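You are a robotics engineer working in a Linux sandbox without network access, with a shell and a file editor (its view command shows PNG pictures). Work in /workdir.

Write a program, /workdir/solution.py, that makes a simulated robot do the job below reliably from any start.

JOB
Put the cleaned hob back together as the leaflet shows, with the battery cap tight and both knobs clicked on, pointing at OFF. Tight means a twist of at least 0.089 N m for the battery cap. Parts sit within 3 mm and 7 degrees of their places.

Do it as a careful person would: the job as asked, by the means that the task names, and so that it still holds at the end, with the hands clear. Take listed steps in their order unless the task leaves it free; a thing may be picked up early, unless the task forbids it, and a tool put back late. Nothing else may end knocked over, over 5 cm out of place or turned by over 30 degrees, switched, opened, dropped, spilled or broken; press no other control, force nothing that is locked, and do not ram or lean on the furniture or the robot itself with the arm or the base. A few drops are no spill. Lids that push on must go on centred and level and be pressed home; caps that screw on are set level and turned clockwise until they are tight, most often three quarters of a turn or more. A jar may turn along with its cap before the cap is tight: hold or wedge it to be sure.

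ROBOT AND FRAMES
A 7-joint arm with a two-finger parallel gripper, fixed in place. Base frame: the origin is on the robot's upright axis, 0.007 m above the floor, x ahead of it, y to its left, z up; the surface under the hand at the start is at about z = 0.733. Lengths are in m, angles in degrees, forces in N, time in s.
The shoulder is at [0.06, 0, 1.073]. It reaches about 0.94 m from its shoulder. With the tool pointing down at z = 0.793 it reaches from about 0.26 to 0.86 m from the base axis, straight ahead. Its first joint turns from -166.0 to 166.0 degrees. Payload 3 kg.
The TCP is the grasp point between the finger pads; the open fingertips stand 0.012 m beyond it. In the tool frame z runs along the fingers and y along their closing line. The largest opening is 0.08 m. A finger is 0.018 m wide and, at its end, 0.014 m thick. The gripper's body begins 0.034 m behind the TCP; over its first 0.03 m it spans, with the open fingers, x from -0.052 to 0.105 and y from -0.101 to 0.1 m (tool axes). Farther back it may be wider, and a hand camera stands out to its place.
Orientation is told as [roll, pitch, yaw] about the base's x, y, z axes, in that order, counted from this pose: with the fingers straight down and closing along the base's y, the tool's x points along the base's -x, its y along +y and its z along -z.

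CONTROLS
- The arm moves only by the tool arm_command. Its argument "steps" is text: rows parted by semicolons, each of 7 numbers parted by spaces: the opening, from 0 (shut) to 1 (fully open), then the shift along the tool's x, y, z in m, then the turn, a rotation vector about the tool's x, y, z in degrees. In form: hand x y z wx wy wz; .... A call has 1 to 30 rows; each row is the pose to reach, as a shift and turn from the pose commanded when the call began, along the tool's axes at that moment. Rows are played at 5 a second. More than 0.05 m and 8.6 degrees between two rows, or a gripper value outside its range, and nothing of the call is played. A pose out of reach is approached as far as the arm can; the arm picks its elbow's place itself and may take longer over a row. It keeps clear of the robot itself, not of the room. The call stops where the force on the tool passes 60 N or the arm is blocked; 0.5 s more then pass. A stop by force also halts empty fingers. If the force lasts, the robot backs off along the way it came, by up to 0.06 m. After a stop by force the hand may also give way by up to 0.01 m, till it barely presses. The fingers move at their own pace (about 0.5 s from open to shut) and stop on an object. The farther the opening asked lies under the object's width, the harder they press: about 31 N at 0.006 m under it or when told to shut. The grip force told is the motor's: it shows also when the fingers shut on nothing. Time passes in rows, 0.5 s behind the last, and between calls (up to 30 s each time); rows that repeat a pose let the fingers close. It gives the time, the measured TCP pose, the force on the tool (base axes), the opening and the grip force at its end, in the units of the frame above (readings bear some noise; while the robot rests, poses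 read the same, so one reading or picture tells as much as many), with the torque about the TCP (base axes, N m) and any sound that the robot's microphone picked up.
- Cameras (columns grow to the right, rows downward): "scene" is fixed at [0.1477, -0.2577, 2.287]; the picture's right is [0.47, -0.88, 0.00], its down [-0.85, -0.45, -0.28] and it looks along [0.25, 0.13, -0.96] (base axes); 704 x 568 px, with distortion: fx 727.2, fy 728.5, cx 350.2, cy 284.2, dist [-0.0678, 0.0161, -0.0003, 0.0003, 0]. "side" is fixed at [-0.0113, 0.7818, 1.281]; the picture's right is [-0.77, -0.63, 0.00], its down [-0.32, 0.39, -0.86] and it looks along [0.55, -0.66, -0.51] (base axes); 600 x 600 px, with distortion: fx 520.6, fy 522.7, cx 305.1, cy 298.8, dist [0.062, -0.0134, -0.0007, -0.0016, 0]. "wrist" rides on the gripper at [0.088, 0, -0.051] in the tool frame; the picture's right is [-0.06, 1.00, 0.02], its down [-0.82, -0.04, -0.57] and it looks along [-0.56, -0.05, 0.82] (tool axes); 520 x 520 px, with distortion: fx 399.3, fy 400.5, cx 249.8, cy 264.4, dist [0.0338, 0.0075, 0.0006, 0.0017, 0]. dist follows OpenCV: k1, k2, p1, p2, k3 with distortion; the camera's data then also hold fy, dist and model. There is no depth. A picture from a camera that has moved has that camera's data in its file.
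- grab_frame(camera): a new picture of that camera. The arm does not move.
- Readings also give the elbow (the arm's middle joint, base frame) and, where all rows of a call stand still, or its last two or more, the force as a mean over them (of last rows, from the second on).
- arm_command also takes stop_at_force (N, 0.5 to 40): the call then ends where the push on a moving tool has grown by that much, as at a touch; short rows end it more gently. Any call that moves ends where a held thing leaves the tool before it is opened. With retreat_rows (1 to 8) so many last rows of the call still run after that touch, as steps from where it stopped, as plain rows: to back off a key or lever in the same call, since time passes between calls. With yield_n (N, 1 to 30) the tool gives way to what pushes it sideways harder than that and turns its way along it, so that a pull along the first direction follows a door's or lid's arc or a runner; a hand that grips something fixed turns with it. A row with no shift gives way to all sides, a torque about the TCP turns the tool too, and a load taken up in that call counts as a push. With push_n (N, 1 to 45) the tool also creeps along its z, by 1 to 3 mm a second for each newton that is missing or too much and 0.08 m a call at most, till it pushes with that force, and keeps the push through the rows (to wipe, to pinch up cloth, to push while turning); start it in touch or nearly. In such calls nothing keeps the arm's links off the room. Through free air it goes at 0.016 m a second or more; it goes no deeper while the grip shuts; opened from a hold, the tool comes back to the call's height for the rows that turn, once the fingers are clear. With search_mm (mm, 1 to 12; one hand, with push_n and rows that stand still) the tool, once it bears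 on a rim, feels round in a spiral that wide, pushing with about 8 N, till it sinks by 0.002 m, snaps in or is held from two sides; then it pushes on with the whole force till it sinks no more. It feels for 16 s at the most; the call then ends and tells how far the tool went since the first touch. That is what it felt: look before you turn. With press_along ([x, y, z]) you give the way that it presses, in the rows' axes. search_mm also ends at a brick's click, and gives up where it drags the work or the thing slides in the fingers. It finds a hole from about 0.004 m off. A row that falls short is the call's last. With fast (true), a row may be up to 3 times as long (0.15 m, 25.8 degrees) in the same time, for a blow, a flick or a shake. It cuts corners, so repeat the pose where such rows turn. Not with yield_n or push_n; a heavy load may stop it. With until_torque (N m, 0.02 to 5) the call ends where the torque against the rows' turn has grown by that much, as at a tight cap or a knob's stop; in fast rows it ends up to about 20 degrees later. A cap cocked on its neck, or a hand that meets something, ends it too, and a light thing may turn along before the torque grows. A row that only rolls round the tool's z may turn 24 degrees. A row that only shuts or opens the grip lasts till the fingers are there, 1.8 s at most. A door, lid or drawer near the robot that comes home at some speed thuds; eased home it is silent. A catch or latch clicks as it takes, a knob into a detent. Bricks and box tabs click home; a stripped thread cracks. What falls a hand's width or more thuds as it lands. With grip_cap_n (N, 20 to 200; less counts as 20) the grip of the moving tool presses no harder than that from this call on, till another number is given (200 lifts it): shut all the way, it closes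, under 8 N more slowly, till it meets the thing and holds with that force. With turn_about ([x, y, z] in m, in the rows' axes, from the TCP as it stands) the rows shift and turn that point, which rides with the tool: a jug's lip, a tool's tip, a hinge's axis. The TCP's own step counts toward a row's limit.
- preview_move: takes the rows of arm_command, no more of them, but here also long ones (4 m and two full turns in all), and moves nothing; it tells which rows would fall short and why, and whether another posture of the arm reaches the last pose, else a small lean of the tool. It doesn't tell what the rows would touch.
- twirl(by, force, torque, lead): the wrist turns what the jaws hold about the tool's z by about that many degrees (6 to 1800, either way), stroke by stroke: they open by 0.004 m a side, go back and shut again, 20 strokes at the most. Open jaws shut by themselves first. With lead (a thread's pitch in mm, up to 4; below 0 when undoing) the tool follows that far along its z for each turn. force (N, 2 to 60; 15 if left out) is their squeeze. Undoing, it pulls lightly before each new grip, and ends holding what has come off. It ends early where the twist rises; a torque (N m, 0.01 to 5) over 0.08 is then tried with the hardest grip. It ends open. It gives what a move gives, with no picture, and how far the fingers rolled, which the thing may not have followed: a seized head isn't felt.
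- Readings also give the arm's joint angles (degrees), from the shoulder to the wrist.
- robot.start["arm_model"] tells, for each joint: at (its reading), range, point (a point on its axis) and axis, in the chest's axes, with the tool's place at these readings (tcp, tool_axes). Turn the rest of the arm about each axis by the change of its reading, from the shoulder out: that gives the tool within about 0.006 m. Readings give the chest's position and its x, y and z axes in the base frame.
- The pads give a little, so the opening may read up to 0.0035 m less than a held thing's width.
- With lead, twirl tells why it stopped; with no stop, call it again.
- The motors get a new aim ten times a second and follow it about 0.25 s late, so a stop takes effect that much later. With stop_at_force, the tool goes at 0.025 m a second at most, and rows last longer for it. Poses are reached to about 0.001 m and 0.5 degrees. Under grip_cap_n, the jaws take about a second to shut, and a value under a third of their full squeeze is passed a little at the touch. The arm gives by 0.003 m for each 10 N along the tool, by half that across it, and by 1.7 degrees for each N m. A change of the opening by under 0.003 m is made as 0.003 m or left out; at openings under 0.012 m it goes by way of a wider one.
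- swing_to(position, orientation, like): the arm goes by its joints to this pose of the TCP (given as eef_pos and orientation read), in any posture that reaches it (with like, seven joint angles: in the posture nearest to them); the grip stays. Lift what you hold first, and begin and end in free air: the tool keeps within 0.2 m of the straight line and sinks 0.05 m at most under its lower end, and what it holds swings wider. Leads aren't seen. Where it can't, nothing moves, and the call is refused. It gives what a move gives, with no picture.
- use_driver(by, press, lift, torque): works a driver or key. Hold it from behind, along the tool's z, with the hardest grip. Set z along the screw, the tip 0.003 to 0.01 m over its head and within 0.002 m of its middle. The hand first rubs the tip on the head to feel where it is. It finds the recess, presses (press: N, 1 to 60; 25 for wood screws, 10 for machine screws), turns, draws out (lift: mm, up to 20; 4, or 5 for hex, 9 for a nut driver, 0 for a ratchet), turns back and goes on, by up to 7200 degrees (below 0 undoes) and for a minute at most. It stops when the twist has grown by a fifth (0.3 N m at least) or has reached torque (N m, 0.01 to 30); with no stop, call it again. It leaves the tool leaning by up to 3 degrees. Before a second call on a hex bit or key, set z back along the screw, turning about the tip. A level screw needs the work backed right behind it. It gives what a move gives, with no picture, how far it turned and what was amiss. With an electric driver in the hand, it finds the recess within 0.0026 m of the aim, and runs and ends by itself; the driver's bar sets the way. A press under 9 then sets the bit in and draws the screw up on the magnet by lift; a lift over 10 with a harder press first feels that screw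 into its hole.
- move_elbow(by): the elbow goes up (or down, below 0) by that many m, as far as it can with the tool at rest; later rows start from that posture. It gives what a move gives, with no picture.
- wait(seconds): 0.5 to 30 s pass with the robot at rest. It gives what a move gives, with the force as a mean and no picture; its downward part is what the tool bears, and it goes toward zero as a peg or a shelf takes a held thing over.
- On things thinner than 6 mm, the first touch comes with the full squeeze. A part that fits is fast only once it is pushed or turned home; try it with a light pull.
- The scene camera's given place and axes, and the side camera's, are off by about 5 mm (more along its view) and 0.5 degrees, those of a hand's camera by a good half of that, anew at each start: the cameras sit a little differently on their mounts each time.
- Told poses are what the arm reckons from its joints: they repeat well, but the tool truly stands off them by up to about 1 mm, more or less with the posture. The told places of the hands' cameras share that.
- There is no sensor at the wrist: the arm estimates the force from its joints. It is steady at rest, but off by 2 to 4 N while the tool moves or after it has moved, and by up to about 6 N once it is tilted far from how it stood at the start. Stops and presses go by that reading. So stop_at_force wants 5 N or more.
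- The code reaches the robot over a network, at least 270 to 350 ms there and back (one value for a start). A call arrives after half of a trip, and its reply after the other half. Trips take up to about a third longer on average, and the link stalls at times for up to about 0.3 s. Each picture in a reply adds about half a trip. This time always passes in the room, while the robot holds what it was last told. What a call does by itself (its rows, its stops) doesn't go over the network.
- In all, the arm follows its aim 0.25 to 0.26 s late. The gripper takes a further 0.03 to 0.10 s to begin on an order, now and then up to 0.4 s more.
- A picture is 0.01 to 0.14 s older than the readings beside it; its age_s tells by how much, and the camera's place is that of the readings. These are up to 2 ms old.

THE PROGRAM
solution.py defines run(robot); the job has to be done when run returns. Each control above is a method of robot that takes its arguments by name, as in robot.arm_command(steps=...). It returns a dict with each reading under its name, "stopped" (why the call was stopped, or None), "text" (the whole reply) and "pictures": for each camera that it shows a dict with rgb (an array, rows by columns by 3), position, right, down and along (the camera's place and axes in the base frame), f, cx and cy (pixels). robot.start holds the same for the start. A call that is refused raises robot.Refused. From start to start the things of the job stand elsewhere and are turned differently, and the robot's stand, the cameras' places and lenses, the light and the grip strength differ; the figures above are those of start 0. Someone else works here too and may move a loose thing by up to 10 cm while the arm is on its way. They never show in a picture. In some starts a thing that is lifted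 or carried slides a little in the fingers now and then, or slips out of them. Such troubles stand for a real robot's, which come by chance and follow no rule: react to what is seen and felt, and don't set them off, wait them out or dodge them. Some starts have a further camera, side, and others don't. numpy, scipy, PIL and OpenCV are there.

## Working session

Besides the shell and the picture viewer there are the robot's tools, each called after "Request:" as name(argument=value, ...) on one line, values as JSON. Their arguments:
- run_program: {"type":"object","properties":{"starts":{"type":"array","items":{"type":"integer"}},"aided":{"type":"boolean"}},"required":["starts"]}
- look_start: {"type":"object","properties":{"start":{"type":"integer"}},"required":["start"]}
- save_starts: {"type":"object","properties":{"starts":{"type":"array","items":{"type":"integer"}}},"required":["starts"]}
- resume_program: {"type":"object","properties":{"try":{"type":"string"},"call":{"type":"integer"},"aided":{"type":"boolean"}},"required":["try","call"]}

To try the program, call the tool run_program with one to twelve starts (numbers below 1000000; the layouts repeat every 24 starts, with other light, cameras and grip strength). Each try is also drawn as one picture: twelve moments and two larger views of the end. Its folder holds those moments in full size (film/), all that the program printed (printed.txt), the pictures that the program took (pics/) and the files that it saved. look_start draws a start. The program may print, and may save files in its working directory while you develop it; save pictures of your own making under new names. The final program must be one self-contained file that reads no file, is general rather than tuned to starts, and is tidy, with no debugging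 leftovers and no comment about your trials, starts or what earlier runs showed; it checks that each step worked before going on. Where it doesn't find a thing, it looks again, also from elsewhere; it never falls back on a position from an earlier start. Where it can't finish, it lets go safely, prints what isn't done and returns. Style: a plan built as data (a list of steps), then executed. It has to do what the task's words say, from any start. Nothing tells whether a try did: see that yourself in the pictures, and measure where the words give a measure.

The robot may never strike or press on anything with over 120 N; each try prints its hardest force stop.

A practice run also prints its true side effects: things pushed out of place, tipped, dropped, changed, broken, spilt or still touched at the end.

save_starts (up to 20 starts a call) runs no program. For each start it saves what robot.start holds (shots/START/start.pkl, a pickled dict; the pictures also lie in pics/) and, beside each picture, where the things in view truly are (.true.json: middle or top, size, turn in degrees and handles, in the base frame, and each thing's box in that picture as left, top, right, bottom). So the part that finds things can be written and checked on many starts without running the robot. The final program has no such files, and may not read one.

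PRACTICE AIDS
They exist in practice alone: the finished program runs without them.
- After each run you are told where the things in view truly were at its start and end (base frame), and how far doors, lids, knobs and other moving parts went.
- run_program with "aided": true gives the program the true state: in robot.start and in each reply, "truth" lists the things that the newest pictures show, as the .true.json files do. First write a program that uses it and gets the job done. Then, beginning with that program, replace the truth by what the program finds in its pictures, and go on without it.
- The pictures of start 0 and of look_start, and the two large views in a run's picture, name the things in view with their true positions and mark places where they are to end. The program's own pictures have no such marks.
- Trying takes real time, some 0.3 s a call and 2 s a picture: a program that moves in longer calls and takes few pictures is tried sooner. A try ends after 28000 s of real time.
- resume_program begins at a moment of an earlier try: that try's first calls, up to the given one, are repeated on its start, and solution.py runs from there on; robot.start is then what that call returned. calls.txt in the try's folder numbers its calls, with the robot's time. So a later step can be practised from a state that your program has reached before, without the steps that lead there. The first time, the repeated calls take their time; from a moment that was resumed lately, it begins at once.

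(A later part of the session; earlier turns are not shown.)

```bash
cd /workdir && cat src/scene.py
```

```text
# ---------------------------------------------------------------- what the robot knows

FREE_HEIGHT = 1.11
HOB_LOOKS = ((0, 25, 0.28), (-80, 12, 0.25), (0, -12, 0.24), (85, 12, 0.25), (170, 20, 0.25))
WITH_MOUNT = [15, 15, 15, 0, 0, 3, 4, 4, 4, 6, 0.5, 0.5, 0.5]


@dataclasses.dataclass(eq=False)
class Part:
    kind: Kind
    pose: Pose
    seat: Pose = None       # its place in the hob's frame, once it is there
    misses: list = dataclasses.field(default_factory=list)      # tool poses of failed attempts to move it

    def doubt(self, tool):
        """A cost for trying again what has failed."""
        return 30 * sum(np.trace(tool.R.T @ miss.R) > 2.8 and apart(tool.p, miss.p) < 0.03 for miss in self.misses)


class Scene:
    """Looks with the wrist camera, and keeps where the hob, the parts and all else are."""

    def __init__(self, arm, kinds):
        self.arm, self.wanted = arm, collections.Counter(kinds)
        self.mount, self.parts, self.last_seen = Pose(), [], {}
        self.hob, self.hob_lost = None, False
        self.camera = arm.pose.inverse() @ self.look().told

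    def look(self):
        view = View(self.arm.call("grab_frame", camera="wrist")["pictures"]["wrist"], self.mount)
        return view.behind(*map(self.arm.pose, fingers(self.arm.opening)))

    def from_tool(self, view):
        """The view with its camera told in the tool frame."""
        view = copy.copy(view)
        view.pose = self.camera @ self.mount
        return view

    def station(self, point, axes, distance=0.0):
        """The tool pose that has the camera look at a point from a distance."""
        return Pose(point - axes @ self.camera([0, 0, distance]), axes)

    def near_stations(self, shift=0):
        return [self.station(around(a, 0.36, 1.22), facing(a, 24)) for a in np.linspace(-50, 85, 6) + shift]

    def far_stations(self, shift=0):
        return [self.station(around(a, 0.77, 1.22), facing(a + 180, 38))
                for a in azimuth(self.hob.p) + np.linspace(-60, 60, 13) + shift]

    def rise(self):
        """Takes the hand up into free air, upright and at an easy distance."""
        arm, here = self.arm, self.arm.aim
        if here.p[2] < FREE_HEIGHT - 0.005:
            radius = apart(here.p, SHOULDER)
            free = Pose(around(azimuth(here.p), np.clip(radius, 0.33, 0.62), FREE_HEIGHT), facing(unfold(here)[5]))
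            if not arm.move(*[here.at_height(max(here.p[2], 1.0))] * (radius > 0.62), free) and arm.aim.p[2] < 1.0:
                raise Setback("the hand doesn't get clear")

    def tour(self, stations):
        """Pictures from tool poses that lie high over everything."""
        self.arm.gap = FULL_GAP
        self.rise()
        views = []
        for station in stations:
            self.arm.swing(station)
            views.append(self.look())
        return views

    def locate_hob(self, shift=0):
        """Finds the hob and calibrates the camera on it; gives the views from afar."""
        views = self.tour(self.near_stations(shift))
        rough = find_hob(views) or (self.hob and (self.hob, self.scale))
        if not rough:
            raise Setback("the hob is not in sight")
        close, middle = [], rough[0].p
        self.arm.swing(Pose(middle, facing(azimuth(middle))).at_height(FREE_HEIGHT))
        for turned, pitch, distance in HOB_LOOKS:
            self.arm.move(self.station(middle, facing(azimuth(middle) + turned, pitch), distance))
            close.append(self.look())
        found = fit(close, [self.bare_marks()], *rough, WITH_MOUNT, search=25, mount=self.mount)
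        found = fit(close + views, [self.bare_marks()], found.pose, found.scale, WITH_MOUNT, mount=found.mount)
        if found.support < 0.7:
            raise Setback("the hob can't be made out")
        self.hob, self.scale, self.mount, self.hob_lost = found.pose, found.scale, found.mount, False
        self.plate, self.table = (self.hob.p[2] + z * self.scale for z in BODY.z[::-1])
        self.white = usual_colour(close, self.hob, self.scale, box(range(-200, 201, 50), (-130, -70, 0, 90), (0,)))
        return views

    def survey(self, shift):
        """Finds the hob, the parts and what else stands about."""
        views = self.locate_hob(shift) + self.tour(self.far_stations(shift))
        self.add_upright(views, *TABLE_AREA, self.table)
        self.map_the_rest(self.around_hob(views))

    def around_hob(self, views):
        return [view.behind(self.hob(box(*BODY.corners.T) * self.scale)) for view in views]

    def map_the_rest(self, views):
        points = raised_points(views, self.table)
        for part in self.parts:
            points = points[squared(points[:, :2] - part.pose.p[:2]) > ((part.kind.radius + 15) * self.scale) ** 2]
        points = np.vstack([points, leaflet_points(points, self.table)])
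        self.heights = np.full(Room.grid.shape, self.table, np.float32)
        np.maximum.at(self.heights, Room.grid.index(points), points[:, 2])
        self.heights = cv2.morphologyEx(self.heights, cv2.MORPH_CLOSE, np.ones((7, 7)))

    def others(self, without=None):
        return [(part.kind, self.hob @ part.seat if part.seat else part.pose)
                for part in self.parts if part is not without]

    def room(self, without=None):
        heights = self.heights.copy()
        Room.stamp(heights, HOB_SOLIDS, self.hob, self.scale, 265)
        for kind, pose in self.others(without):
            Room.stamp(heights, kind.solids, pose, self.scale, kind.radius)
        return Room(heights)

    def screened(self, views, without=None, hob_solids=HOB_SOLIDS):
        """The views, told what stands in them."""
        screens = [(hob_solids, self.hob)] + [(kind.solids, pose) for kind, pose in self.others(without)]
        return [view.past(screens) for view in views]

    def missing(self):
        return self.wanted - collections.Counter(part.kind for part in self.parts)

    def loose(self, kind):
        return [part for part in self.parts if part.kind is kind and not part.seat]

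    def add_upright(self, views, low, high, floor):
        """Takes note of the missing parts that the views show standing at this height."""
        views = self.around_hob(views) if floor < self.plate else views
        finder = Finder(views, low, high, floor, self.scale, self.white)
        found = [(result, kind) for kind in self.missing() for result in finder.find(kind)]
        for result, kind in sorted(found, key=lambda pair: -pair[0].support):
            if self.missing()[kind] and all(apart(part.pose.p, result.pose.p) > 0.015 for part in self.parts):
                self.parts.append(Part(kind, result.pose))

    def find_fallen(self, views, kind, near):
        """The pose of a part that lies anyhow near a point, if the views show one."""
        taken = [part.pose.p for part in self.parts if part.kind is kind or not part.seat]
        heights = np.arange(self.table, self.plate + 0.06, 0.004)
        room = self.room()

        def rests(pose):
            points = pose(kind.edges * self.scale)
            over_plate = (np.abs(self.hob.inverse()(points)[:, :2]) < BODY.corners[1, :2] * self.scale - 0.004).all()
            floor = self.plate if over_plate else self.table
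            return points[:, 2].min() > floor - 0.003 and room.overlap(points, 4) > -0.0035

        found = find_askew(views, kind, np.r_[near[:2], self.plate], heights, self.scale, self.white, taken, rests)
        return found.pose if found and found.support > 0.6 else None

    def look_around(self, point):
        """Pictures of a spot from four sides, as near as the arm gets."""
        room, point = self.room(), np.r_[point[:2], self.plate - 0.02]
        stations = [self.station(point, facing(azimuth(point) + turned, pitch), distance) for distance in (0.28, 0.38)
                    for pitch in (12, 25, 52) for turned in range(-90, 181, 30)]
        stations = [tool for tool in stations if room.cost(tool, np.vstack(fingers(FULL_GAP))) < 3]
        eyes = np.array([(tool @ self.camera).p for tool in stations]).reshape(-1, 3) - point
        wanted = circle(0.11, 0.26, 4) @ turn("z", -azimuth(point))
        chosen = {stations[squared(eyes - eye).argmin()] for eye in wanted if stations}
        views = []
        for station in sorted(chosen, key=twist):
            if views:
                self.arm.move(*room.route(self.arm.aim, station, FULL_GAP))
            else:
                self.approach(station)
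            views.append(self.look())
        return views

    def approach(self, goal):
        """Takes the empty hand through free air to a pose; tells whether it arrived."""
        self.arm.gap = FULL_GAP
        self.rise()
        self.arm.swing(Pose(around(azimuth(goal.p), np.clip(apart(goal.p, SHOULDER), 0.45, 0.62), FREE_HEIGHT), goal.R))
        return self.arm.move(*self.room().route(self.arm.aim, goal, FULL_GAP))

    def search_near(self, kind, point):
        """Looks for a missing part around a point; tells whether it was found."""
        views, count = self.look_around(point), self.missing()[kind]
        for centre in [point, *(point + circle(0.15, 0, 6 * (kind.radius < 40)))]:
            pose = views and self.find_fallen(views, kind, centre)
            if pose:
                self.parts.append(Part(kind, self.settled(pose)))
                break
        for floor in (self.table, self.plate):
            self.add_upright(views, point - 0.2, point + 0.2, floor)
        return self.missing()[kind] < count

    def search_seat(self, kind, seat):
        """Looks whether a missing part has dropped into its seat."""
        views = self.screened(self.look_around(seat.p))
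        pose = turned_to_mark(views, kind, seat, self.scale)
        found = best_fit(views, kind.layers, pose, self.scale, [2, 2, 2, 3, 3, 3], 6)
        if found.support > 0.65 and found.pose.p[2] > seat.p[2] - 0.0025:
            self.parts.append(Part(kind, found.pose))

    def search_all(self, kind, shift):
        """Looks for a missing part all over the table, first where it was last seen."""
        views = self.tour(self.near_stations(shift) + self.far_stations(shift)[::-1])
        self.add_upright(views, *TABLE_AREA, self.table)
        patches = self.hob(box(np.arange(-0.72, 0.73, 0.12), np.arange(-0.12, 0.49, 0.12), (0,)))
        for patch in sorted(patches, key=lambda patch: apart(patch, self.last_seen.get(kind, self.hob.p))):
            near = showing(views, patch)[:4]
            if not self.missing()[kind]:
                return
            pose = len(near) > 1 and self.find_fallen(near, kind, patch)
            if pose and self.search_near(kind, pose(kind.middle * self.scale)):
                return

    def lose(self, part, near):
        self.parts.remove(part)
        self.last_seen[part.kind] = near
        self.search_near(part.kind, near)

    def settled(self, pose):
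        """The pose made level, if it stands on the table or the plate."""
        for floor in (self.table, self.plate):
            if pose.tilt < 5 and abs(pose.p[2] - floor) < 0.0025:
                return level([*pose.p[:2], floor], pose.yaw)
        return pose

    def measure(self, part, views, spread, search=0):
        """Corrects a part's pose by the views; tells whether it is there."""
        spread = [*spread[:5], spread[5] * bool(part.kind.period or part.pose.tilt > 10)]
        best = best_fit(self.screened(views, part), part.kind.layers, part.pose, self.scale, spread, search)
        there = best.support > 0.45 and best.latest > 0.35
        if there:
            part.pose = best.pose
        return there

    def bare_marks(self):
        return [mark for mark in HOB_MARKS
                if all(apart(mark.at * self.scale, part.seat.p) > 0.005 for part in self.parts if part.seat)]

    def track_hob(self, views):
        """Follows the hob, which stands loose."""
        views = self.screened(views, hob_solids=[])
        found = fit(views, [self.bare_marks()], self.hob.at_height(self.plate), self.scale, [1.5, 1.5, 0.7, 0, 0, 0.3])
        if found.points > 60 and found.support > 0.55:
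            self.hob = found.pose
        elif found.points > 120 and found.support < 0.35:
            self.hob_lost = True
            raise Setback("the hob has moved")
```

```bash
cd /workdir && cat src/job.py
```

```text
# ---------------------------------------------------------------- handling the parts

PITCHES = sorted(range(-30, 51, 5), key=abs)
FALLEN = 50
HOVER = 0.09
TOUCH = 7
NUDGES = [(0, 0), (0, 0), (1.2, 0), (-1.2, 0), (0, 1.2), (0, -1.2), (2.2, 0), (-2.2, 0)]
TIGHT = 0.15
HARDEST_PUSH = 48
PADS = Pose((0, 0, 0.008))

Way = collections.namedtuple("Way", "cost hold grasp place")
NO_WAY = Way(1000, None, None, None)


class Grip:
    """A part in the fingers; held is its pose in the tool frame."""

    def __init__(self, part, hold, tool, scale):
        self.part, self.kind, self.hold, self.scale = part, part.kind, hold, scale
        self.entry = self.kind.entry * scale + 0.003
        self.held = tool.inverse() @ part.pose
        self.upright = self.held.R[:, 2]
        self.held = self.swivelled(turn("x", self.kind.droop * np.sign(self.held.p[1])))

    def swivelled(self, by):
        return PADS @ Pose(R=by) @ PADS.inverse() @ self.held

    def holding(self, opening):
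        return opening > 0.0008 and abs(opening - self.hold.width * self.scale) < 0.0045

    def hull(self):
        return self.held(self.kind.hull * self.scale)

    def follow(self, view):
        """Corrects held by a view; a slide or a tilt is believed only where it fits clearly better."""
        kind = self.kind
        if kind.droop:
            guesses = [(0, [4, 1, 4, 4, 6], 45)]
        else:
            guesses = [(0, [0.5, 0.7, 0.5], 0), (0.1, [4, 0.7, 4], 45), (0.2, [4, 0.7, 4, 0, 8], 45)]
        fits = [(doubt, best_fit([view], kind.layers, self.held, self.scale, *how)) for doubt, *how in guesses]
        _, found = max(fits, key=lambda pair: pair[1].support - pair[0])
        if found.support > 0.45:
            self.held = found.pose

    def clings(self, view, opening):
        """Whether a view shows the part on one of the opened fingers."""
        aside = np.array([0, (opening - self.hold.width * self.scale) / 2, 0])
        return any(best_fit([view], self.kind.layers, self.held.shifted(side * aside), self.scale,
                            [1.5, 1, 1.5, 3, 3]).support > 0.65 for side in (-1, 1))

    def tool_for(self, place):
        """The tool pose that has the part rest at a place, where its sag is taken up."""
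        sag = Rotation.align_vectors(self.upright, self.held.R[:, 2])[0].as_matrix()
        return place @ (self.swivelled(sag) if self.kind.droop else self.held).inverse()


class Fitter:
    """Carries out the steps of the plan."""

    def __init__(self, robot, kinds):
        self.arm = Arm(robot)
        self.scene = Scene(self.arm, kinds)
        self.grip = None
        self.stacks = collections.defaultdict(list)

    def go(self, *goals, **options):
        if not self.arm.move(*goals, **options):
            raise Setback(f"the arm stopped: {self.arm.reading['stopped'] or 'out of reach'}")

    def choose(self, part, places):
        """The easiest way to take a part to one of the places: (extra cost, pose in the hob's frame)."""
        scene, kind, room = self.scene, part.kind, self.scene.room(part)
        best = NO_WAY
        for pitch, hold in itertools.product(PITCHES, kind.holds):
            base = hold.cost + 0.6 * abs(pitch)
            if base >= best.cost or not hold.fits(scene.scale) or pitch < -10 - part.pose.tilt:
                continue
            taking, leaving = (skin(fingers(hold.gap(scene.scale, spare)), 0.003) for spare in (hold.spare, 3))
            arrivals = {}
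            for yaw in hold.yaws:
                grasp = hold.tool(scene.scale, yaw, pitch)
                tool = part.pose @ grasp
                cost = base + room.cost(tool, taking) + part.doubt(tool)
                for (extra, place), turned in itertools.product(places, range(0, 360, kind.period or 15)):
                    if cost + extra < best.cost:
                        key, turned_place = (place, (yaw + turned) % 360), place @ level((0, 0, 0), turned)
                        if key not in arrivals:
                            arrival = scene.hob @ turned_place @ grasp
                            arrivals[key] = room.cost(arrival, leaving) + part.doubt(arrival)
                        if cost + extra + arrivals[key] < best.cost:
                            best = Way(cost + extra + arrivals[key], hold, grasp, turned_place)
        return best

    def across(self, room, kind, pose, yaw, pitch):
        """The tool pose that pinches a fallen part at its waist, as deep as the ground allows, and its cost."""
        tips = skin(fingers(kind.holds[0].gap(self.scene.scale)), 0.003)
        lowest_tip = Pose((-0.009 * np.clip(pitch / 40, -1, 1), 0, 0.012))
        tool = Pose(pose(kind.waist * self.scene.scale * UP) - 0.01 * UP, facing(yaw, pitch)) @ lowest_tip.inverse()
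        tool = tool.shifted(np.clip(room.overlap(tool(tips), 0) + 0.001, 0, 0.008) * UP)
        return tool, room.cost(tool, tips)

    def choose_righting(self, part):
        """The easiest way to stand a fallen part up, or else to lay it where that can be done next.

        It ends at the plate's edge, which the camera can dip past.
        """
        scene, kind, room = self.scene, part.kind, self.scene.room(part)
        hold, tilt, best = kind.holds[0], part.pose.tilt, NO_WAY
        tips = skin(fingers(hold.gap(scene.scale, 3)), 0.003)
        yaws = heading(part.pose.R[:, 2]) + np.arange(0, 360, 20 if tilt > 170 else 180)
        for pitch, yaw in itertools.product((50, 40, 30, 15, 0), yaws if hold.fits(scene.scale) else []):
            tool, cost = self.across(room, kind, part.pose, yaw, pitch)
            grasp = part.pose.inverse() @ tool
            toward_top = yaw if tilt > 170 else yaws[0]
            for (rank, lean), spare, turned in itertools.product(enumerate(kind.leans), SPARE_PLACES, range(0, 360, 15)):
                axes = turn("zyz", [-toward_top, lean - tilt, turned]) @ part.pose.R
                place = Pose(np.array(spare) * scene.scale, axes) @ Pose(-kind.middle * scene.scale)
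                dip = 180 - (place @ grasp).tilt
                total = cost + part.doubt(tool) + 10 * rank + 0.6 * dip + 80 * (lean >= 90)
                if total >= best.cost or dip > 61 or lean > tilt + 5:
                    continue
                lowest = min(place(kind.edges * scene.scale)[:, 2].min(), (place @ grasp)(tips)[:, 2].min() - 0.0005)
                place = place.shifted(-lowest * UP)
                arrival = scene.hob @ place @ grasp
                total += room.cost(arrival, tips) + part.doubt(arrival)
                if lean >= 90:
                    total += self.across(room, kind, scene.hob @ place, scene.hob.yaw + turned, 50)[1]
                if total < best.cost:
                    best = Way(total, hold, grasp, place)
        return best

    def pinch(self, part, hold, grasp):
        """Looks closely at a part, lowers the fingers around it and shuts them."""
        arm, scene, kind = self.arm, self.scene, part.kind
        askew = np.array([0, 0, 1.5, 2, 2, 0]) * (part.pose.tilt > 0.1)
        tool, views = part.pose @ grasp, []
        tips = tool(np.vstack(fingers(FULL_GAP)))[:, 2].min()
        clear = (part.pose(kind.hull * scene.scale)[:, 2].max() - tips + 0.008) * UP

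        def look_closely(spread, search=0):
            views.append(scene.look())
            if not scene.measure(part, views, spread + askew, search):
                scene.lose(part, part.pose.p)
                raise Setback(f"the {kind.name} is no longer where it was")
            return part.pose @ grasp

        if not scene.approach(tool.shifted(HOVER * UP)):
            raise Setback(f"the hand didn't get over the {kind.name}")
        if apart(tool.p, look_closely([5, 5, 0, 0, 0, 4], search=20).p) > 0.006:
            raise Setback(f"the {kind.name} has shifted")
        arm.grip(hold.gap(scene.scale))
        self.go((part.pose @ grasp).shifted(clear + 0.012 * UP), step=0.01, stop_at_force=TOUCH + 2)
        tool = look_closely([2, 2, 0.7, 0, 0, 3])
        self.go(tool.shifted(clear), step=0.005)
        arm.move(tool, step=0.002, stop_at_force=TOUCH)
        if arm.pose.p[2] - tool.p[2] > 0.0015:
            raise Setback(f"the fingers met something beside the {kind.name}")
        grip = Grip(part, hold, arm.pose, scene.scale)
        if not grip.holding(arm.grip(0)):
            arm.grip(hold.gap(scene.scale))
            raise Setback(f"the fingers missed the {kind.name}")
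        self.grip = grip

    def let_go(self):
        arm, grip, self.grip = self.arm, self.grip, None
        arm.grip(max(grip.hold.gap(self.scene.scale, 3), 0.014))
        arm.move(arm.aim.shifted(0.025 * UP), step=0.006)
        arm.move(arm.aim.shifted((HOVER - 0.025) * UP))

    def check_grip(self):
        """Looks at how the part lies in the fingers; gives the view of what lies around it."""
        grip, view = self.grip, self.scene.look()
        if not grip.holding(self.arm.opening):
            raise Setback(f"the {grip.kind.name} has slipped out of the fingers")
        grip.follow(self.scene.from_tool(view))
        return view.past([(grip.kind.solids, self.arm.pose @ grip.held)])

    def bring_over(self, place):
        """Carries the part to over a place in the base frame."""
        arm, grip = self.arm, self.grip
        over = grip.tool_for(place).shifted((grip.entry + 0.035) * UP)
        self.go(*self.scene.room(grip.part).route(arm.aim, over, arm.opening, grip.hull()), step=0.03)

    def lower(self, place):
        """Lowers the part till it touches; tells whether it got to a place in the base frame."""
        arm, grip = self.arm, self.grip
        goal = grip.tool_for(place)
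        sag = (goal @ grip.held).p - place.p
        self.go(goal.shifted([-sag[0], -sag[1], grip.entry]), step=0.01)
        arm.move(goal, step=0.002, stop_at_force=TOUCH + 4 * bool(grip.kind.droop))
        return arm.pose.p[2] - goal.p[2] < 0.0028

    def carry(self, part, way):
        """Takes a part to the way's place and feels it into its seat."""
        arm, scene = self.arm, self.scene
        if way is NO_WAY:
            scene.lose(part, part.pose.p)
            raise Setback(f"the hand can't get at the {part.kind.name}")
        part.misses.append(part.pose @ way.grasp)
        self.pinch(part, way.hold, way.grasp)
        part.misses.append(scene.hob @ way.place @ way.grasp)
        arm.sounds.clear()
        self.go(arm.aim.shifted(0.02 * UP), step=0.007)
        self.bring_over(scene.hob @ way.place)
        over = arm.aim
        for nudge in NUDGES:
            scene.track_hob([self.check_grip()])
            if self.lower((scene.hob @ way.place).shifted(turn("z", over.yaw) @ [*nudge, 0] / 1000)):
                part.misses.clear()
                return self.let_go()
            self.go(arm.aim.at_height(over.p[2]), step=0.01)
        raise Setback(f"the {part.kind.name} doesn't go into its seat")

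    def put_back(self):
        """Returns the held part to where it came from; tells whether it got there."""
        with contextlib.suppress(Setback):
            self.bring_over(self.grip.part.pose)
            self.check_grip()
            return self.lower(self.grip.part.pose)

    def recover(self):
        """After a setback: sets down what is still held, and looks for it unless it is back in its place."""
        arm, grip = self.arm, self.grip
        if not grip:
            arm.grip(arm.opening + 0.008)
            arm.move(arm.aim.shifted(0.05 * UP), step=0.01)
        elif grip.holding(arm.call("wait", seconds=1)["opening"]) and self.put_back():
            self.let_go()
        else:
            if grip.holding(arm.opening):
                arm.move(arm.aim.at_height(self.scene.table), step=0.0025, stop_at_force=TOUCH)
            beneath = (arm.pose @ grip.held).p
            self.let_go()
            self.scene.lose(grip.part, beneath)

    def inspect(self, part, place):
        """Looks at a part from two sides; tells whether it sits at a place in the hob's frame."""
        arm, scene, kind = self.arm, self.scene, part.kind
        arm.grip(FULL_GAP)
        views = [scene.look()]
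        part.pose = scene.hob @ place
        turns = [twist(arm.aim) + by for by in (-75, 75) if abs(twist(arm.aim) + by - TWIST_MIDDLE) < 130]
        side = max((scene.station(part.pose.p, facing(azimuth(part.pose.p) + turned), 0.17 + kind.radius / 1000)
                    for turned in turns), key=slack)
        arm.move(*scene.room().route(arm.aim, side.at_height(max(side.p[2], scene.plate + 0.1)), FULL_GAP))
        views.append(scene.look())
        scene.track_hob(views)
        part.pose = turned_to_mark(views, kind, part.pose, scene.scale) if kind is KNOB else part.pose
        if not scene.measure(part, views, [3, 3, 3, 4, 4, 4], search=20):
            scene.lose(part, part.pose.p)
            return False
        part.pose = scene.settled(part.pose) if place.p[2] == 0 and kind.radius < 40 else part.pose
        return self.sits(part, place)

    def sits(self, part, place):
        kind, off = part.kind, (self.scene.hob @ place).inverse() @ part.pose
        seen = (kind.height - min(kind.height / 2, 10)) * self.scene.scale * UP
        shift = off(seen) - seen
        return (np.hypot(*shift[:2]) < 0.0023 and abs(shift[2]) < 0.002 and off.tilt < 4.5
                and abs(wrap(off.yaw, kind.period or 1)) < 5)

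    def survey(self, step, attempt):
        self.scene.survey(shift=7 * attempt)
        return True

    def nearest(self, kind, seat, attempt):
        """The loose part that is nearest to a seat; it is looked for if none is known."""
        scene = self.scene
        if not scene.loose(kind):
            scene.search_seat(kind, seat)
        if not scene.loose(kind):
            scene.search_all(kind, shift=3 * attempt)
        if not scene.loose(kind):
            raise Setback(f"the {kind.name} is not in sight")
        return min(scene.loose(kind), key=lambda part: apart(part.pose.p, seat.p))

    def seat(self, step, attempt):
        """Puts a loose part on its seat, by way of a spare place on the plate if it needs a new grip."""
        scene, kind = self.scene, step.kind
        seat = Pose(np.array([*step.at, step.height]) * scene.scale)
        part = self.nearest(kind, scene.hob @ seat, attempt)
        if part.pose.tilt > FALLEN:
            way = self.choose_righting(part)
            self.carry(part, way)
            scene.lose(part, (scene.hob @ way.place).p)
            return False
        if not self.sits(part, seat):
            astray = (self.stacks[step.at][-1].seat.p - seat.p) * [1, 1, 0] if kind.nests else 0
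            places = [(0, seat.shifted(0.7 * astray + kind.sink * scene.scale * UP))]
            if kind.radius < 40 and (part.pose.p[2] < scene.plate - 0.02 or part.pose.tilt > 10):
                places += [(25, level(np.array(place) * scene.scale, yaw)) for place in SPARE_PLACES
                           for yaw in range(0, kind.period or 1, 45)]
            way = self.choose(part, places)
            self.carry(part, way)
            if apart(way.place.p, seat.p) > 0.01:
                self.inspect(part, way.place)
                return False
            if not self.inspect(part, Pose(seat.p, way.place.R)):
                raise Setback(f"the {kind.name} doesn't sit right")
        found = scene.hob.inverse() @ part.pose
        part.seat = level(found.p, found.yaw).at_height(seat.p[2])
        self.stacks[step.at].append(part)
        return True

    def seated(self, step, attempt):
        """The part that the step before has seated; it is seated anew if it has been lost since."""
        if self.stacks[step.at][-1] not in self.scene.parts and not self.seat(PLAN[PLAN.index(step) - 1], attempt):
            raise Setback(f"the {step.kind.name} is off its seat")
        return self.stacks[step.at][-1], Pose(np.array([*step.at, step.height]) * self.scene.scale)

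    def tighten(self, step, attempt):
        """Turns the battery cap clockwise until the twist rises."""
        arm, hold = self.arm, step.kind.holds[1]
        part, home = self.seated(step, attempt)
        part.pose = level(part.pose.p)
        self.pinch(part, hold, hold.tool(self.scene.scale, azimuth(part.pose.p) + 150, 0))
        arm.play([arm.aim @ level((0, 0, 0), 12 * max(k, 0)) for k in range(-1, 19)], push_n=5, until_torque=TIGHT)
        arm.call("twirl", by=1080, force=20, torque=TIGHT, lead=2.2)
        arm.aim, tight = arm.pose, arm.told("rose to the torque")
        self.let_go()
        if not (self.inspect(part, home) and tight):
            raise Setback("the battery cap is not tight")
        return True

    def clicked(self):
        """Whether the knob was last heard to snap on, rather than to pop off."""
        return [sound for sound in self.arm.sounds if sound in ("snap", "pop")][-1:] == ["snap"]

    def push(self, direction, done, farthest):
        """Pushes (-1) or pulls (1) a little harder call by call, giving way sideways, so the hob stays put."""
        arm = self.arm
        start, rest, push = arm.pose, arm.force, np.zeros(3)
        for _ in range(18):
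            if done() or abs(push[2]) > HARDEST_PUSH or abs(arm.pose.p[2] - start.p[2]) > farthest:
                break
            arm.play([arm.aim.shifted([push[0] / 1e4, push[1] / 1e4, 0.0015 * direction])] * 2)
            push = arm.force - rest
        arm.move(arm.pose, step=0.003)

    def press(self, step, attempt):
        """Points a knob at OFF and pushes it until it clicks. One that sits fast but askew is pulled loose first."""
        arm, scene, hold = self.arm, self.scene, step.kind.holds[0]
        part, home = self.seated(step, attempt)
        part.pose = level(part.pose.p, part.pose.yaw)
        grasp = min((hold.tool(scene.scale, yaw, 0) for yaw in hold.yaws),
                    key=lambda grasp: abs(twist(part.pose @ grasp) - TWIST_MIDDLE))
        self.pinch(part, hold, grasp)
        askew = wrap(part.pose.yaw - scene.hob.yaw)
        if abs(askew) > (3 if self.clicked() else 1.5):
            aimed = Pose(arm.aim.p, turn("z", -askew) @ arm.aim.R)
            self.push(1, lambda: not self.clicked(), 0.003)
            if not self.clicked():
                arm.move(aimed.shifted(0.002 * UP), aimed, step=0.001, stop_at_force=TOUCH)
        self.push(-1, self.clicked, 0.008)
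        self.let_go()
        if not (self.inspect(part, home) and self.clicked()):
            raise Setback("the knob has not clicked on pointing at OFF")
        return True


# ---------------------------------------------------------------- the plan

Step = collections.namedtuple("Step", "action kind at height", defaults=(None, None, 0))

PLAN = [
    Step("survey"),
    Step("seat", WIDE_BOWL, LEFT_BURNER, 0), Step("seat", NARROW_BOWL, RIGHT_BURNER, 0),
    Step("seat", LARGE_HEAD, LEFT_BURNER, 5.5), Step("seat", SMALL_HEAD, RIGHT_BURNER, 5.5),
    Step("seat", LARGE_RING, LEFT_BURNER, 20), Step("seat", SMALL_RING, RIGHT_BURNER, 20),
    Step("seat", LARGE_CAP, LEFT_BURNER, 25), Step("seat", SMALL_CAP, RIGHT_BURNER, 25),
    Step("seat", BATTERY, BATTERY_TUBE, -30),
    Step("seat", BATTERY_CAP, BATTERY_TUBE, 5.3), Step("tighten", BATTERY_CAP, BATTERY_TUBE, 1.7),
    Step("seat", KNOB, LEFT_SPINDLE, 3.3), Step("press", KNOB, LEFT_SPINDLE, 2),
    Step("seat", KNOB, RIGHT_SPINDLE, 3.3), Step("press", KNOB, RIGHT_SPINDLE, 2),
    Step("seat", SUPPORT, LEFT_BURNER, 0), Step("seat", SUPPORT, RIGHT_BURNER, 0),
]
ATTEMPTS = 12


def carry_out(fitter, step):
    """Tries a step until it has worked; tells whether it has."""
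    for attempt in range(ATTEMPTS):
        try:
            if fitter.scene.hob_lost:
                fitter.scene.locate_hob()
            if getattr(fitter, step.action)(step, attempt):
                return True
        except Setback as setback:
            print(f"Setback: {setback}.")
            with contextlib.suppress(Setback):
                fitter.recover()
    return False


def run(robot):
    fitter = Fitter(robot, [step.kind for step in PLAN if step.action == "seat"])
    undone = list(itertools.dropwhile(lambda step: carry_out(fitter, step), PLAN))
    with contextlib.suppress(Setback):
        fitter.scene.rise()
    if undone:
        print("Not done:", ", ".join(f"{step.action} the {step.kind.name}" for step in undone if step.kind))
    else:
        print("The hob is back together.")
```

```bash
cd /workdir && cat src/dbg.py src/res.py src/x2.py src/x3.py dev.py t13.py lg.sh ca.sh; cat v/o0.txt | tail -30; ls v/*.pkl
```

```text
import time as _time, pickle as _pk
np.set_printoptions(precision=1, suppress=True, linewidth=200)
_L = {'f': None, 'n': 0, 'depth': 0}
def _log(*a):
    if _L['f'] is None: _L['f'] = open('log.txt', 'w')
    print(f"[{_L['n']}]", *a, file=_L['f'], flush=True)
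def _rel(a, b):
    d = a.inverse() @ b
    return f"{d.p*1e3} {Rotation.from_matrix(d.R).as_rotvec(degrees=True)}"
_call = Arm.call
def _c(self, control, **k):
    _L['n'] += 1
    r = _call(self, control, **k)
    t = r['text']
    extra = [l for l in t.split('\n') if not re.match(r'(t|eef_pos|orientation|contact_force|moment|opening|grasp_force|joint angles|elbow|chest \w+|joints allow.*|mean.*|stops so far):|taken', l)]
    if control != 'grab_frame':
        _log('   .', control, {a: b for a, b in k.items() if a not in ('steps', 'position', 'orientation', 'like')} or '', r['t'], r['eef_pos'], r['orientation'], 'F', r['contact_force'], 'M', r['moment'][2], 'o', r['opening'], 'J', [round(x) for x in r['joint angles']])
    if extra: _log('  !', [e[48:230] if 'out of reach' in e else e[:70] for e in extra], 'REACH' * ('out of reach' in t))
    return r
Arm.call = _c
def _lf(f, when):
    def g(views, layers, pose, scale, spread, search=0, **k):
        r = f(views, layers, pose, scale, spread, search, **k)
        if _L['depth'] in when: _log('  fit', _L['depth'], len(views), 'search', search, 'd', (r.pose.p - pose.p) * 1e3, Rotation.from_matrix(r.pose.R @ pose.R.T).as_rotvec(degrees=True), 'sup %.2f/%.2f n %d' % (r.support, r.latest, r.points))
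        return r
    return g
fit, best_fit = _lf(fit, ['track_hob']), _lf(best_fit, ['measure', 'follow'])
def _wrap(cls, name, after=None, fits=False):
    f = getattr(cls, name)
    def g(self, *a, **k):
        old = _L['depth']; _L['depth'] = name if fits else 0; t = _time.process_time()
        try:
            r = f(self, *a, **k)
        except Setback as e:
            if not getattr(e, 'seen', 0): _log('SETBACK in', name, e); e.seen = 1
            raise
        finally:
            _L['depth'] = old
        if after: after(self, r, _time.process_time() - t, *a)
        return r
    setattr(cls, name, g)
_wrap(Scene, 'measure', fits=True); _wrap(Scene, 'track_hob', fits=True); _wrap(Grip, 'follow', fits=True)
_fo = Grip.follow
def _f2(self, view):
    h = self.held; r = _fo(self, view)
    _log('HELD', self.kind.name, (self.held.p - h.p) * 1e3, Rotation.from_matrix(self.held.R @ h.R.T).as_rotvec(degrees=True)); return r
Grip.follow = _f2
def _sv(s, r, t, *a):
    _log('SURVEY', s.hob.p * 1e3, round(s.hob.yaw, 2), round(s.scale * 1e3, 4), s.mount.p * 1e3, 'missing', [k.name for k in s.missing()], 'cpu %.0f' % t)
    _pk.dump(dict(hob=(s.hob.p, s.hob.R), scale=s.scale, mount=(s.mount.p, s.mount.R), camera=(s.camera.p, s.camera.R), white=s.white, plate=s.plate, table=s.table, heights=s.heights.astype(np.float16) * 0 + (s.heights - s.table).astype(np.float16), parts=[(p.kind.name, p.pose.p, p.pose.R) for p in s.parts]), open('survey.pkl', 'wb'))
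_wrap(Scene, 'survey', _sv)
for _n in ('search_near', 'search_all', 'search_seat'):
    _wrap(Scene, _n, lambda s, r, t, k, *a, _n=_n: _log('SEARCH', _n, k.name, [((p.pose.p * 1e3).round().tolist(), round(p.pose.tilt)) for p in s.loose(k)], 'cpu %.0f' % t))
_fa = find_askew
def find_askew(views, kind, centre, *a):
    r = _fa(views, kind, centre, *a)
    _log('  askew', len(views), centre * 1e3, r and (r.pose.p * 1e3, round(r.pose.tilt), round(r.support, 2))); return r
def _ch(f, w, t, part, *a):
    if not w.hold: return _log('WAY none', part.kind.name, part.pose.p * 1e3, round(part.pose.tilt))
    a, b = part.pose @ w.grasp, f.scene.hob @ w.place @ w.grasp
    _log('WAY', part.kind.name, part.pose.p * 1e3, 'cost %.0f width %.0f lean %.0f>%.0f twist %.0f->%.0f slack %.0f cpu %.1f' % (w.cost, w.hold.width, 180 - a.tilt, 180 - b.tilt, twist(a), twist(b), slack(a) * 1e3, t), w.place.p / f.scene.scale)
_wrap(Fitter, 'choose', _ch); _wrap(Fitter, 'choose_righting', _ch)
_wrap(Fitter, 'inspect', lambda f, r, t, part, place: _log('INSPECT', part.kind.name, bool(r), _rel(f.scene.hob @ Pose(place.p), part.pose @ Pose(R=place.R.T))))
for _n in ('pinch', 'carry', 'seat', 'tighten', 'press'): _wrap(Fitter, _n)
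def restore(robot, name, done):
    S = _pk.load(open(f'/workdir/runs/{name}/survey.pkl', 'rb'))
    f = Fitter(robot, [step.kind for step in PLAN if step.action == "seat"]); s = f.scene
    s.hob, s.mount, s.camera = (Pose(*S[k]) for k in ('hob', 'mount', 'camera'))
    s.scale, s.white, s.plate, s.table = (S[k] for k in ('scale', 'white', 'plate', 'table'))
    s.heights = S['heights'].astype(np.float32) + np.float32(s.table)
    K = {k.name: k for k in s.wanted}
    s.parts = [Part(K[n], Pose(p, R)) for n, p, R in S['parts']]
    for step in PLAN[:done]:
        if step.action == 'seat':
            seat = Pose(np.array([*step.at, step.height]) * s.scale)
            part = min((p for p in s.parts if p.kind is step.kind and not p.seat), key=lambda p: apart(p.pose.p, (s.hob @ seat).p))
            part.seat, part.pose = seat, s.hob @ seat
            f.stacks[step.at].append(part)
    return f
def which(robot, prefix):
    import glob, json
    return min((d.split('/')[-2] for d in glob.glob(f'/workdir/runs/{prefix}*/survey.pkl')), key=lambda n: np.linalg.norm(np.subtract(json.load(open(f'/workdir/runs/{n}/pics/000_scene.json'))['position'], robot.start['pictures']['scene']['position'])))
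def topple(f, kind, angle, h):
    s, arm = f.scene, f.arm
    part = s.loose(kind)[0]
    way = f.choose(part, [(0, Pose(np.array(p) * s.scale)) for p in SPARE_PLACES])
    f.pinch(part, way.hold, way.grasp)
    room = s.room(part)
    d = ndimage.distance_transform_edt(room.widened[0] < s.table + 0.003)
    r = np.hypot(*(Room.grid.xy - SHOULDER[:2]).transpose(2, 0, 1))
    az = np.degrees(np.arctan2(Room.grid.xy[..., 1], Room.grid.xy[..., 0] - 0.06))
    known = [azimuth(p.pose.p) for p in s.parts]
    d = d * (r > 0.55) * (r < 0.68) * (az > min(known) + 6) * (az < max(known) - 6)
    spot = np.r_[Room.grid.xy[np.unravel_index(d.argmax(), d.shape)], s.table + h]
    pitch = 180 - way.grasp.tilt
    goal = min((Pose(spot, facing(azimuth(spot) + t, pitch + angle)) for t in (90, 120, 150, 180, -90)), key=lambda t: room.overlap(room.body(t), 8))
    goal = goal.shifted(max(0, room.overlap(room.body(goal), 8) + 0.008) * UP)
    f.go(arm.aim.shifted(0.02 * UP), step=0.007)
    f.go(*room.route(arm.aim, goal, arm.opening, f.grip.hull()), step=0.03)
    _log('TOPPLE', kind.name, goal.p * 1e3, pitch + angle, d.max() * 2)
    f.let_go()
    s.lose(part, spot)


def run(robot):
    f = Fitter(robot, [step.kind for step in PLAN if step.action == "seat"])
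    carry_out(f, PLAN[0])
    k = int(f.scene.hob.p[0] * 1e4) % 2
    for kind, angle, h, step in ((BATTERY, 45, 0.035, 9), (BATTERY_CAP, 68, 0.04, 10), (KNOB, 95, 0.05, 12), ((SMALL_CAP, SMALL_HEAD)[k], 112, 0.05, 0)):
        try:
            topple(f, kind, angle, h)
        except Setback as e:
            print('topple', e); f.recover()
        if step:
            print(kind.name, carry_out(f, PLAN[step]))
        else:
            part = f.scene.loose(kind)[0]
            if part.pose.tilt > FALLEN:
                way = f.choose_righting(part); f.carry(part, way); f.scene.lose(part, (f.scene.hob @ way.place).p)
    f.scene.rise()
ATTEMPTS = 4
def run(robot):
    f = restore(robot, '020_start134', 11); s, arm = f.scene, f.arm
    part = f.stacks[BATTERY_TUBE][-1]; part.pose = level(part.pose.p); hold = Hold(30, 5)
    az = azimuth(part.pose.p)
    f.pinch(part, hold, hold.tool(s.scale, az + 40, 20))
    held = f.grip.held; P = part.pose
    at = lambda a, dz=0: (P @ hold.tool(s.scale, az + a, 20)).shifted(dz * UP / 1000)
    for k in range(12):
        Ms = []
        for a in (35, 25, 10, -5, -20, -40):
            arm.move(at(a, -1.2 - 0.2 * k)); Ms.append((arm.reading['moment'][2], round(arm.force[2])))
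        _log('STROKE', k, ' '.join('%.2f/%d' % m for m in Ms), arm.opening, arm.sounds)
        arm.grip(0.037); arm.move(at(40, -0.2 * k)); 
        s.measure(part, [s.look()], [0.5, 0.5, 3, 0, 0, 0]); _log('Z', (part.pose.p - P.p) * 1e3)
        arm.grip(0)
    f.let_go()
    f.inspect(part, Pose(np.array([0, -108, 1.7]) * s.scale))
import functools, contextlib, copy, dataclasses, itertools, json, glob, cv2, numpy as np, pickle
from scipy.spatial.transform import Rotation
from scipy.optimize import least_squares
from scipy.spatial import cKDTree
exec(open('/workdir/src/geo.py').read())
np.set_printoptions(precision=4,suppress=True,linewidth=200)
from mont import mont
def loadpic(f):
    d=json.load(open(f[:-4]+'.json')); d['rgb']=cv2.imread(f)[:,:,::-1].copy(); return d
def wrist(run): return sorted(glob.glob(f'/workdir/runs/{run}*/pics/*wrist.png'))
def fingers0(v):
    cv2.fillPoly(v.free,[np.array([[0,465],[55,370],[140,370],[140,455],[60,520],[0,520]]),np.array([[520,420],[495,362],[415,362],[415,450],[520,520]])],0)
    return v
def samples(v,pose,s,layers):
    eye=pose.inverse()(v.pose.p)/s
    Ps=[];Ns=[]
    for i,L in enumerate(layers):
        P,N=outline(L,eye)
        others=[x for j,M in enumerate(layers) if j!=i for x in M]
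        k=~hidden(others,eye,P+0.1*N,0.995)
        Ps.append(P[k]);Ns.append(N[k])
    P=np.vstack(Ps);N=np.vstack(Ns)
    uv=v.project(pose(P*s)); n=unit(v.project(pose((P+0.1*N)*s))-uv)
    k=v.shows(uv)
    return uv[k],n[k]
def draw(v,uv,e=None,z=3,crop=True):
    im=cv2.resize(v.rgb[:,:,::-1].astype(np.uint8),None,fx=z,fy=z,interpolation=cv2.INTER_CUBIC)
    for p in uv: cv2.circle(im,tuple(np.rint(((p+.5)*z-.5)*16).astype(int)),14,(0,255,0),-1,cv2.LINE_AA,4)
    if e is not None:
        for p in e: cv2.circle(im,tuple(np.rint(((p+.5)*z-.5)*16).astype(int)),10,(0,0,255),-1,cv2.LINE_AA,4)
    if crop and len(uv):
        c=(uv.min(0)+uv.max(0))/2*z; h=(uv.max(0)-uv.min(0)).max()/2*z+30
        im=cv2.getRectSubPix(im,(int(2*h),int(2*h)),tuple(np.rint(c)))
    return im
def measure(views,model,x0,free,reaches=(8,5,3,2,2),prior={}):
    """model(x,i,v)-> pose,s,layers (may set v.pose)"""
    x=dict(x0)
    for reach in reaches:
        E=[]
        for i,v in enumerate(views):
            uv,n=samples(v,*model(x,i,v))
            if len(uv)==0: E.append((uv,np.zeros(0),n)); continue
            o,c=v.find_edges(uv,n,reach); k=c>12
            E.append((uv[k]+o[k,None]*n[k],np.minimum(c[k]/50,1),n[k]))
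        def res(z):
            y=dict(x); y.update({k:x[k]+zz-10 for k,zz in zip(free,z)}); r=[]
            for i,(v,(e,w,en)) in enumerate(zip(views,E)):
                if len(e)==0: continue
                uv,n=samples(v,*model(y,i,v)); _,j=cKDTree(np.c_[uv,n*10]).query(np.c_[e,en*10])
                r.append(((e-uv[j])*n[j]).sum(1)*w)
            r.append([(y[k]-x0[k])/prior.get(k,30) for k in free])
            return np.concatenate(r)
        o=least_squares(res,np.full(len(free),10.),loss='cauchy',f_scale=reach/5,diff_step=1e-5,max_nfev=6)
        x.update({k:x[k]+zz-10 for k,zz in zip(free,o.x)})
    print('mad',np.median(abs(o.fun)),{k:round(float(x[k]),2) for k in free})
    return x
def truth(i):
    th={}
    for f in glob.glob(f'/workdir/shots/{i}/pics/000_*.true.json'):
        for t in json.load(open(f))['things']: th[(t['name'],tuple(t['centre']))]=t
    return list(th.values())
def start(i): return pickle.load(open(f'/workdir/shots/{i}/start.pkl','rb'))
import collections, time, re, os
from scipy import ndimage, fft
for _f in ('arm','hobmodel','parts','fit','find'): exec(open(f'/workdir/src/{_f}.py').read())
def tru(i):
    return truth(i%24)
def finger_mask(v,cam,gap):
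    for s in (-1,1):
        for c in ([(x,s*(gap/2+y),z) for x in(-9,9) for y in(0,13.5) for z in(-7,11.5)],[(x,s*(gap/2+y),z) for x in(-10,10) for y,z in((6,-6),(15,-6),(15,-22),(27,-22))],[(x,s*(gap/2+y),z) for x in(-11,11) for y in(0,27) for z in(-24,-36)]):
            h=cv2.convexHull(np.rint(v.project(np.array(c)/1e3,cam)).astype(np.int32)); cv2.fillConvexPoly(v.free,h,0); cv2.polylines(v.free,[h],True,0,9)
def survey(d):
    hp,hR,s,mp,mR,cp,cR=pickle.load(open(d+'/cal.pkl','rb'))
    V=[View(loadpic(f),Pose(mp,mR)) for f in sorted(glob.glob(d+'/pics/*wrist.png'))]
    for v in V: finger_mask(v,Pose(cp,cR)@Pose(mp,mR),80)
    return V,Pose(hp,hR),s,int(d.split('start')[1])
exec(open('/workdir/src/room.py').read())
def survey2(d):
    i=int(d.split('start')[1]); fs=sorted(glob.glob(d+'/pics/*wrist.png')); V=[View(loadpic(f)) for f in fs]; st=start(i%24)
    cam=Pose(st['eef_pos'],turn('xyz',st['orientation'])@DOWN).inverse()@V[0].told
    V=[v.behind(*map(v.told@cam.inverse(),fingers(.08))) for v in V]
    pose,s=find_hob(V[2:8])
    r=fit(V[8:13],[HOB_MARKS],pose,s,[15,15,15,0,0,3,4,4,4,6,.5,.5,.5],search=25,mount=Pose())
    r=fit(V[2:26],[HOB_MARKS],r.pose,r.scale,[15,15,15,0,0,3,4,4,4,6,.5,.5,.5],mount=r.mount); print(r.support)
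    return V[2:26],r.pose,r.scale,i
KINDS=[v for v in list(globals().values()) if isinstance(v,Kind)]
class Run:
    def __init__(s,name):
        s.d=glob.glob(f'/workdir/runs/{name}')[0]; S=pickle.load(open(s.d+'/survey.pkl','rb')); s.S=S
        s.hob,s.mount,s.camera,s.scale=Pose(*S['hob']),Pose(*S['mount']),Pose(*S['camera']),S['scale']
        n=[int(l.split()[0]) for l in open(s.d+'/calls.txt') if 'grab_frame' in l]
        s.files=dict(zip(n,sorted(glob.glob(s.d+'/pics/*wrist.png'),key=lambda f:int(f.split('/')[-1].split('_')[0]))[1:]))
        s.open={int(m[0]):float(m[1]) for m in re.findall(r'\[(\d+)\]    \..* o ([\d.-]+) J',open(s.d+'/log.txt').read())}
    def view(s,n):
        v=View(loadpic(s.files[n]),s.mount); v.tool=v.told@s.camera.inverse(); v.gap=s.open[max(k for k in s.open if k<n)]
        return v.behind(*map(v.tool,fingers(v.gap)))
exec(open('/workdir/src/scene.py').read()); exec(open('/workdir/src/job.py').read())
def scene_of(r,drop=()):
    s=Scene.__new__(Scene); S=r.S; s.hob,s.mount,s.camera=r.hob,r.mount,r.camera
    s.scale,s.white,s.plate,s.table=(S[k] for k in('scale','white','plate','table')); s.heights=S['heights'].astype(np.float32)+np.float32(s.table)
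    K={k.name:k for k in KINDS}; s.parts=[Part(K[n],Pose(p,R)) for n,p,R in S['parts']]; s.wanted=collections.Counter(p.kind for p in s.parts)
    s.parts=[p for p in s.parts if p.kind not in drop]; s.last_seen={}
    return s
def last(r,n,k=4): return [r.view(i) for i in sorted(i for i in r.files if i<=n)[-k:]]
def tones(V,kind,pose,s):
    out=[]
    for paint,points in kind.paints:
        c=usual_colour(V,pose,s.scale,points,kind.solids)
        if c is None: out.append(None); continue
        R,G,B=np.log(c/s.white); out.append((paint,round(float(R-G),2),round(float(B-G),2),round(float(G+.223),2)))
    return out
TN={'battery':'spark battery','knob':'gas knob'}
def survey_views(r):
    n=int(re.search(r'\[(\d+)\] SURVEY',open(r.d+'/log.txt').read())[1])
    V=[r.view(i) for i in sorted(i for i in r.files if i<=n)[-24:]]
    return V[:6]+V[11:]
from dev import *
import sys
out=[]
_p=peaks
def peaks(score,least,spacing,most): return _p(score,least*0.6,spacing,150 if most==25 else 6)
import dev; dev.peaks=peaks
for d in sorted(glob.glob('runs/0*/survey.pkl'))[int(sys.argv[1])::2]:
    name=d.split('/')[1]
    if name[:3] not in ('015','018','020') and name!='019_start5': continue
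    r=Run(name); V=survey_views(r)
    s=scene_of(r); V=s.around_hob(V); i=int(name.split('start')[1])
    F=Finder(V,*TABLE_AREA,s.table,s.scale,s.white)
    for k in KINDS:
        for rank,pose in enumerate(F.candidates(k)):
            W=showing(V,pose.p)[:4]; pose=turned_to_mark(W,k,pose,s.scale)
            g=usual_colour(W,pose,s.scale,circle(k.radius+12,0),k.solids)
            e=sum(paint_errors(W,k,pose,s.scale,s.white,g))
            what=[t['name'] for t in tru(i) if apart(pose.p,t['centre'])<.012]
            true=TN.get(k.name,k.name) in what
            if e<0.3 or true:
                f=best_fit(W,k.layers,pose,s.scale,[2,2,0,0,0,5*bool(k.period)],6) if rank<40 or true or e<.05 else None
                out.append((i,k.name,rank,true,e,f.support if f else -1,len(W),what,pose.p[:2].round(3)))
pickle.dump(out,open(f'v/cands{sys.argv[1]}.pkl','wb'))
#!/bin/bash
# lg.sh runprefix [pattern]
for d in /workdir/runs/$1*; do echo "== $d"; grep -E "${2:-SURVEY|WAY|HELD|INSPECT|SETBACK|SEARCH|!}" $d/log.txt | cut -c1-${W:-140}; done
#!/bin/bash
python3 - "$@" <<'P'
import sys,re,glob
d=glob.glob('/workdir/runs/'+sys.argv[1])[0]; a=list(map(int,sys.argv[2:]))
for l in open(d+'/log.txt'):
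    n=int(l[1:l.index(']')])
    if any(a[i]<=n<=a[i+1] for i in range(0,len(a),2)) and not re.search(r"\['stops so far[^']*'\]|track_hob",l):
        l=re.sub(r' J \[.*','',l.rstrip()).replace('arm_command','').replace(',','').replace("'",'').replace('stop_at_force','saf'); print(re.sub(' +',' ',l)[:130])
P
v/tones.pkl
```

```bash
cd /workdir && ps aux | grep t13 | head; ls -la v/o0.txt v/cands* 2>&1; ls runs | sed 's/_.*//' | sort | uniq -c | tail -20; ls runs/0{15,18,20}*/survey.pkl | wc -l; df -h /workdir | tail -1; free -m
```

```text
agent     3035  0.0  0.0   4320  2684 ?        S    21:29   0:00 grep t13
ls: cannot access 'v/cands*': No such file or directory
-rw-r--r-- 1 agent agent 0 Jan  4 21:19 v/o0.txt
      8 011
      3 012
      1 013
      1 014
      1 015
      2 016
      1 017
      4 018
      4 019
     12 020
      1 021
      1 022
      1 023
      2 024
      1 025
      5 026
      1 027
      3 028
      3 029
      1 030
15
/dev/vda        252G  3.7G   78G   5% /
               total        used        free      shared  buff/cache   available
Mem:            3984         709        3128          13         377        3275
Swap:              0           0           0
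```

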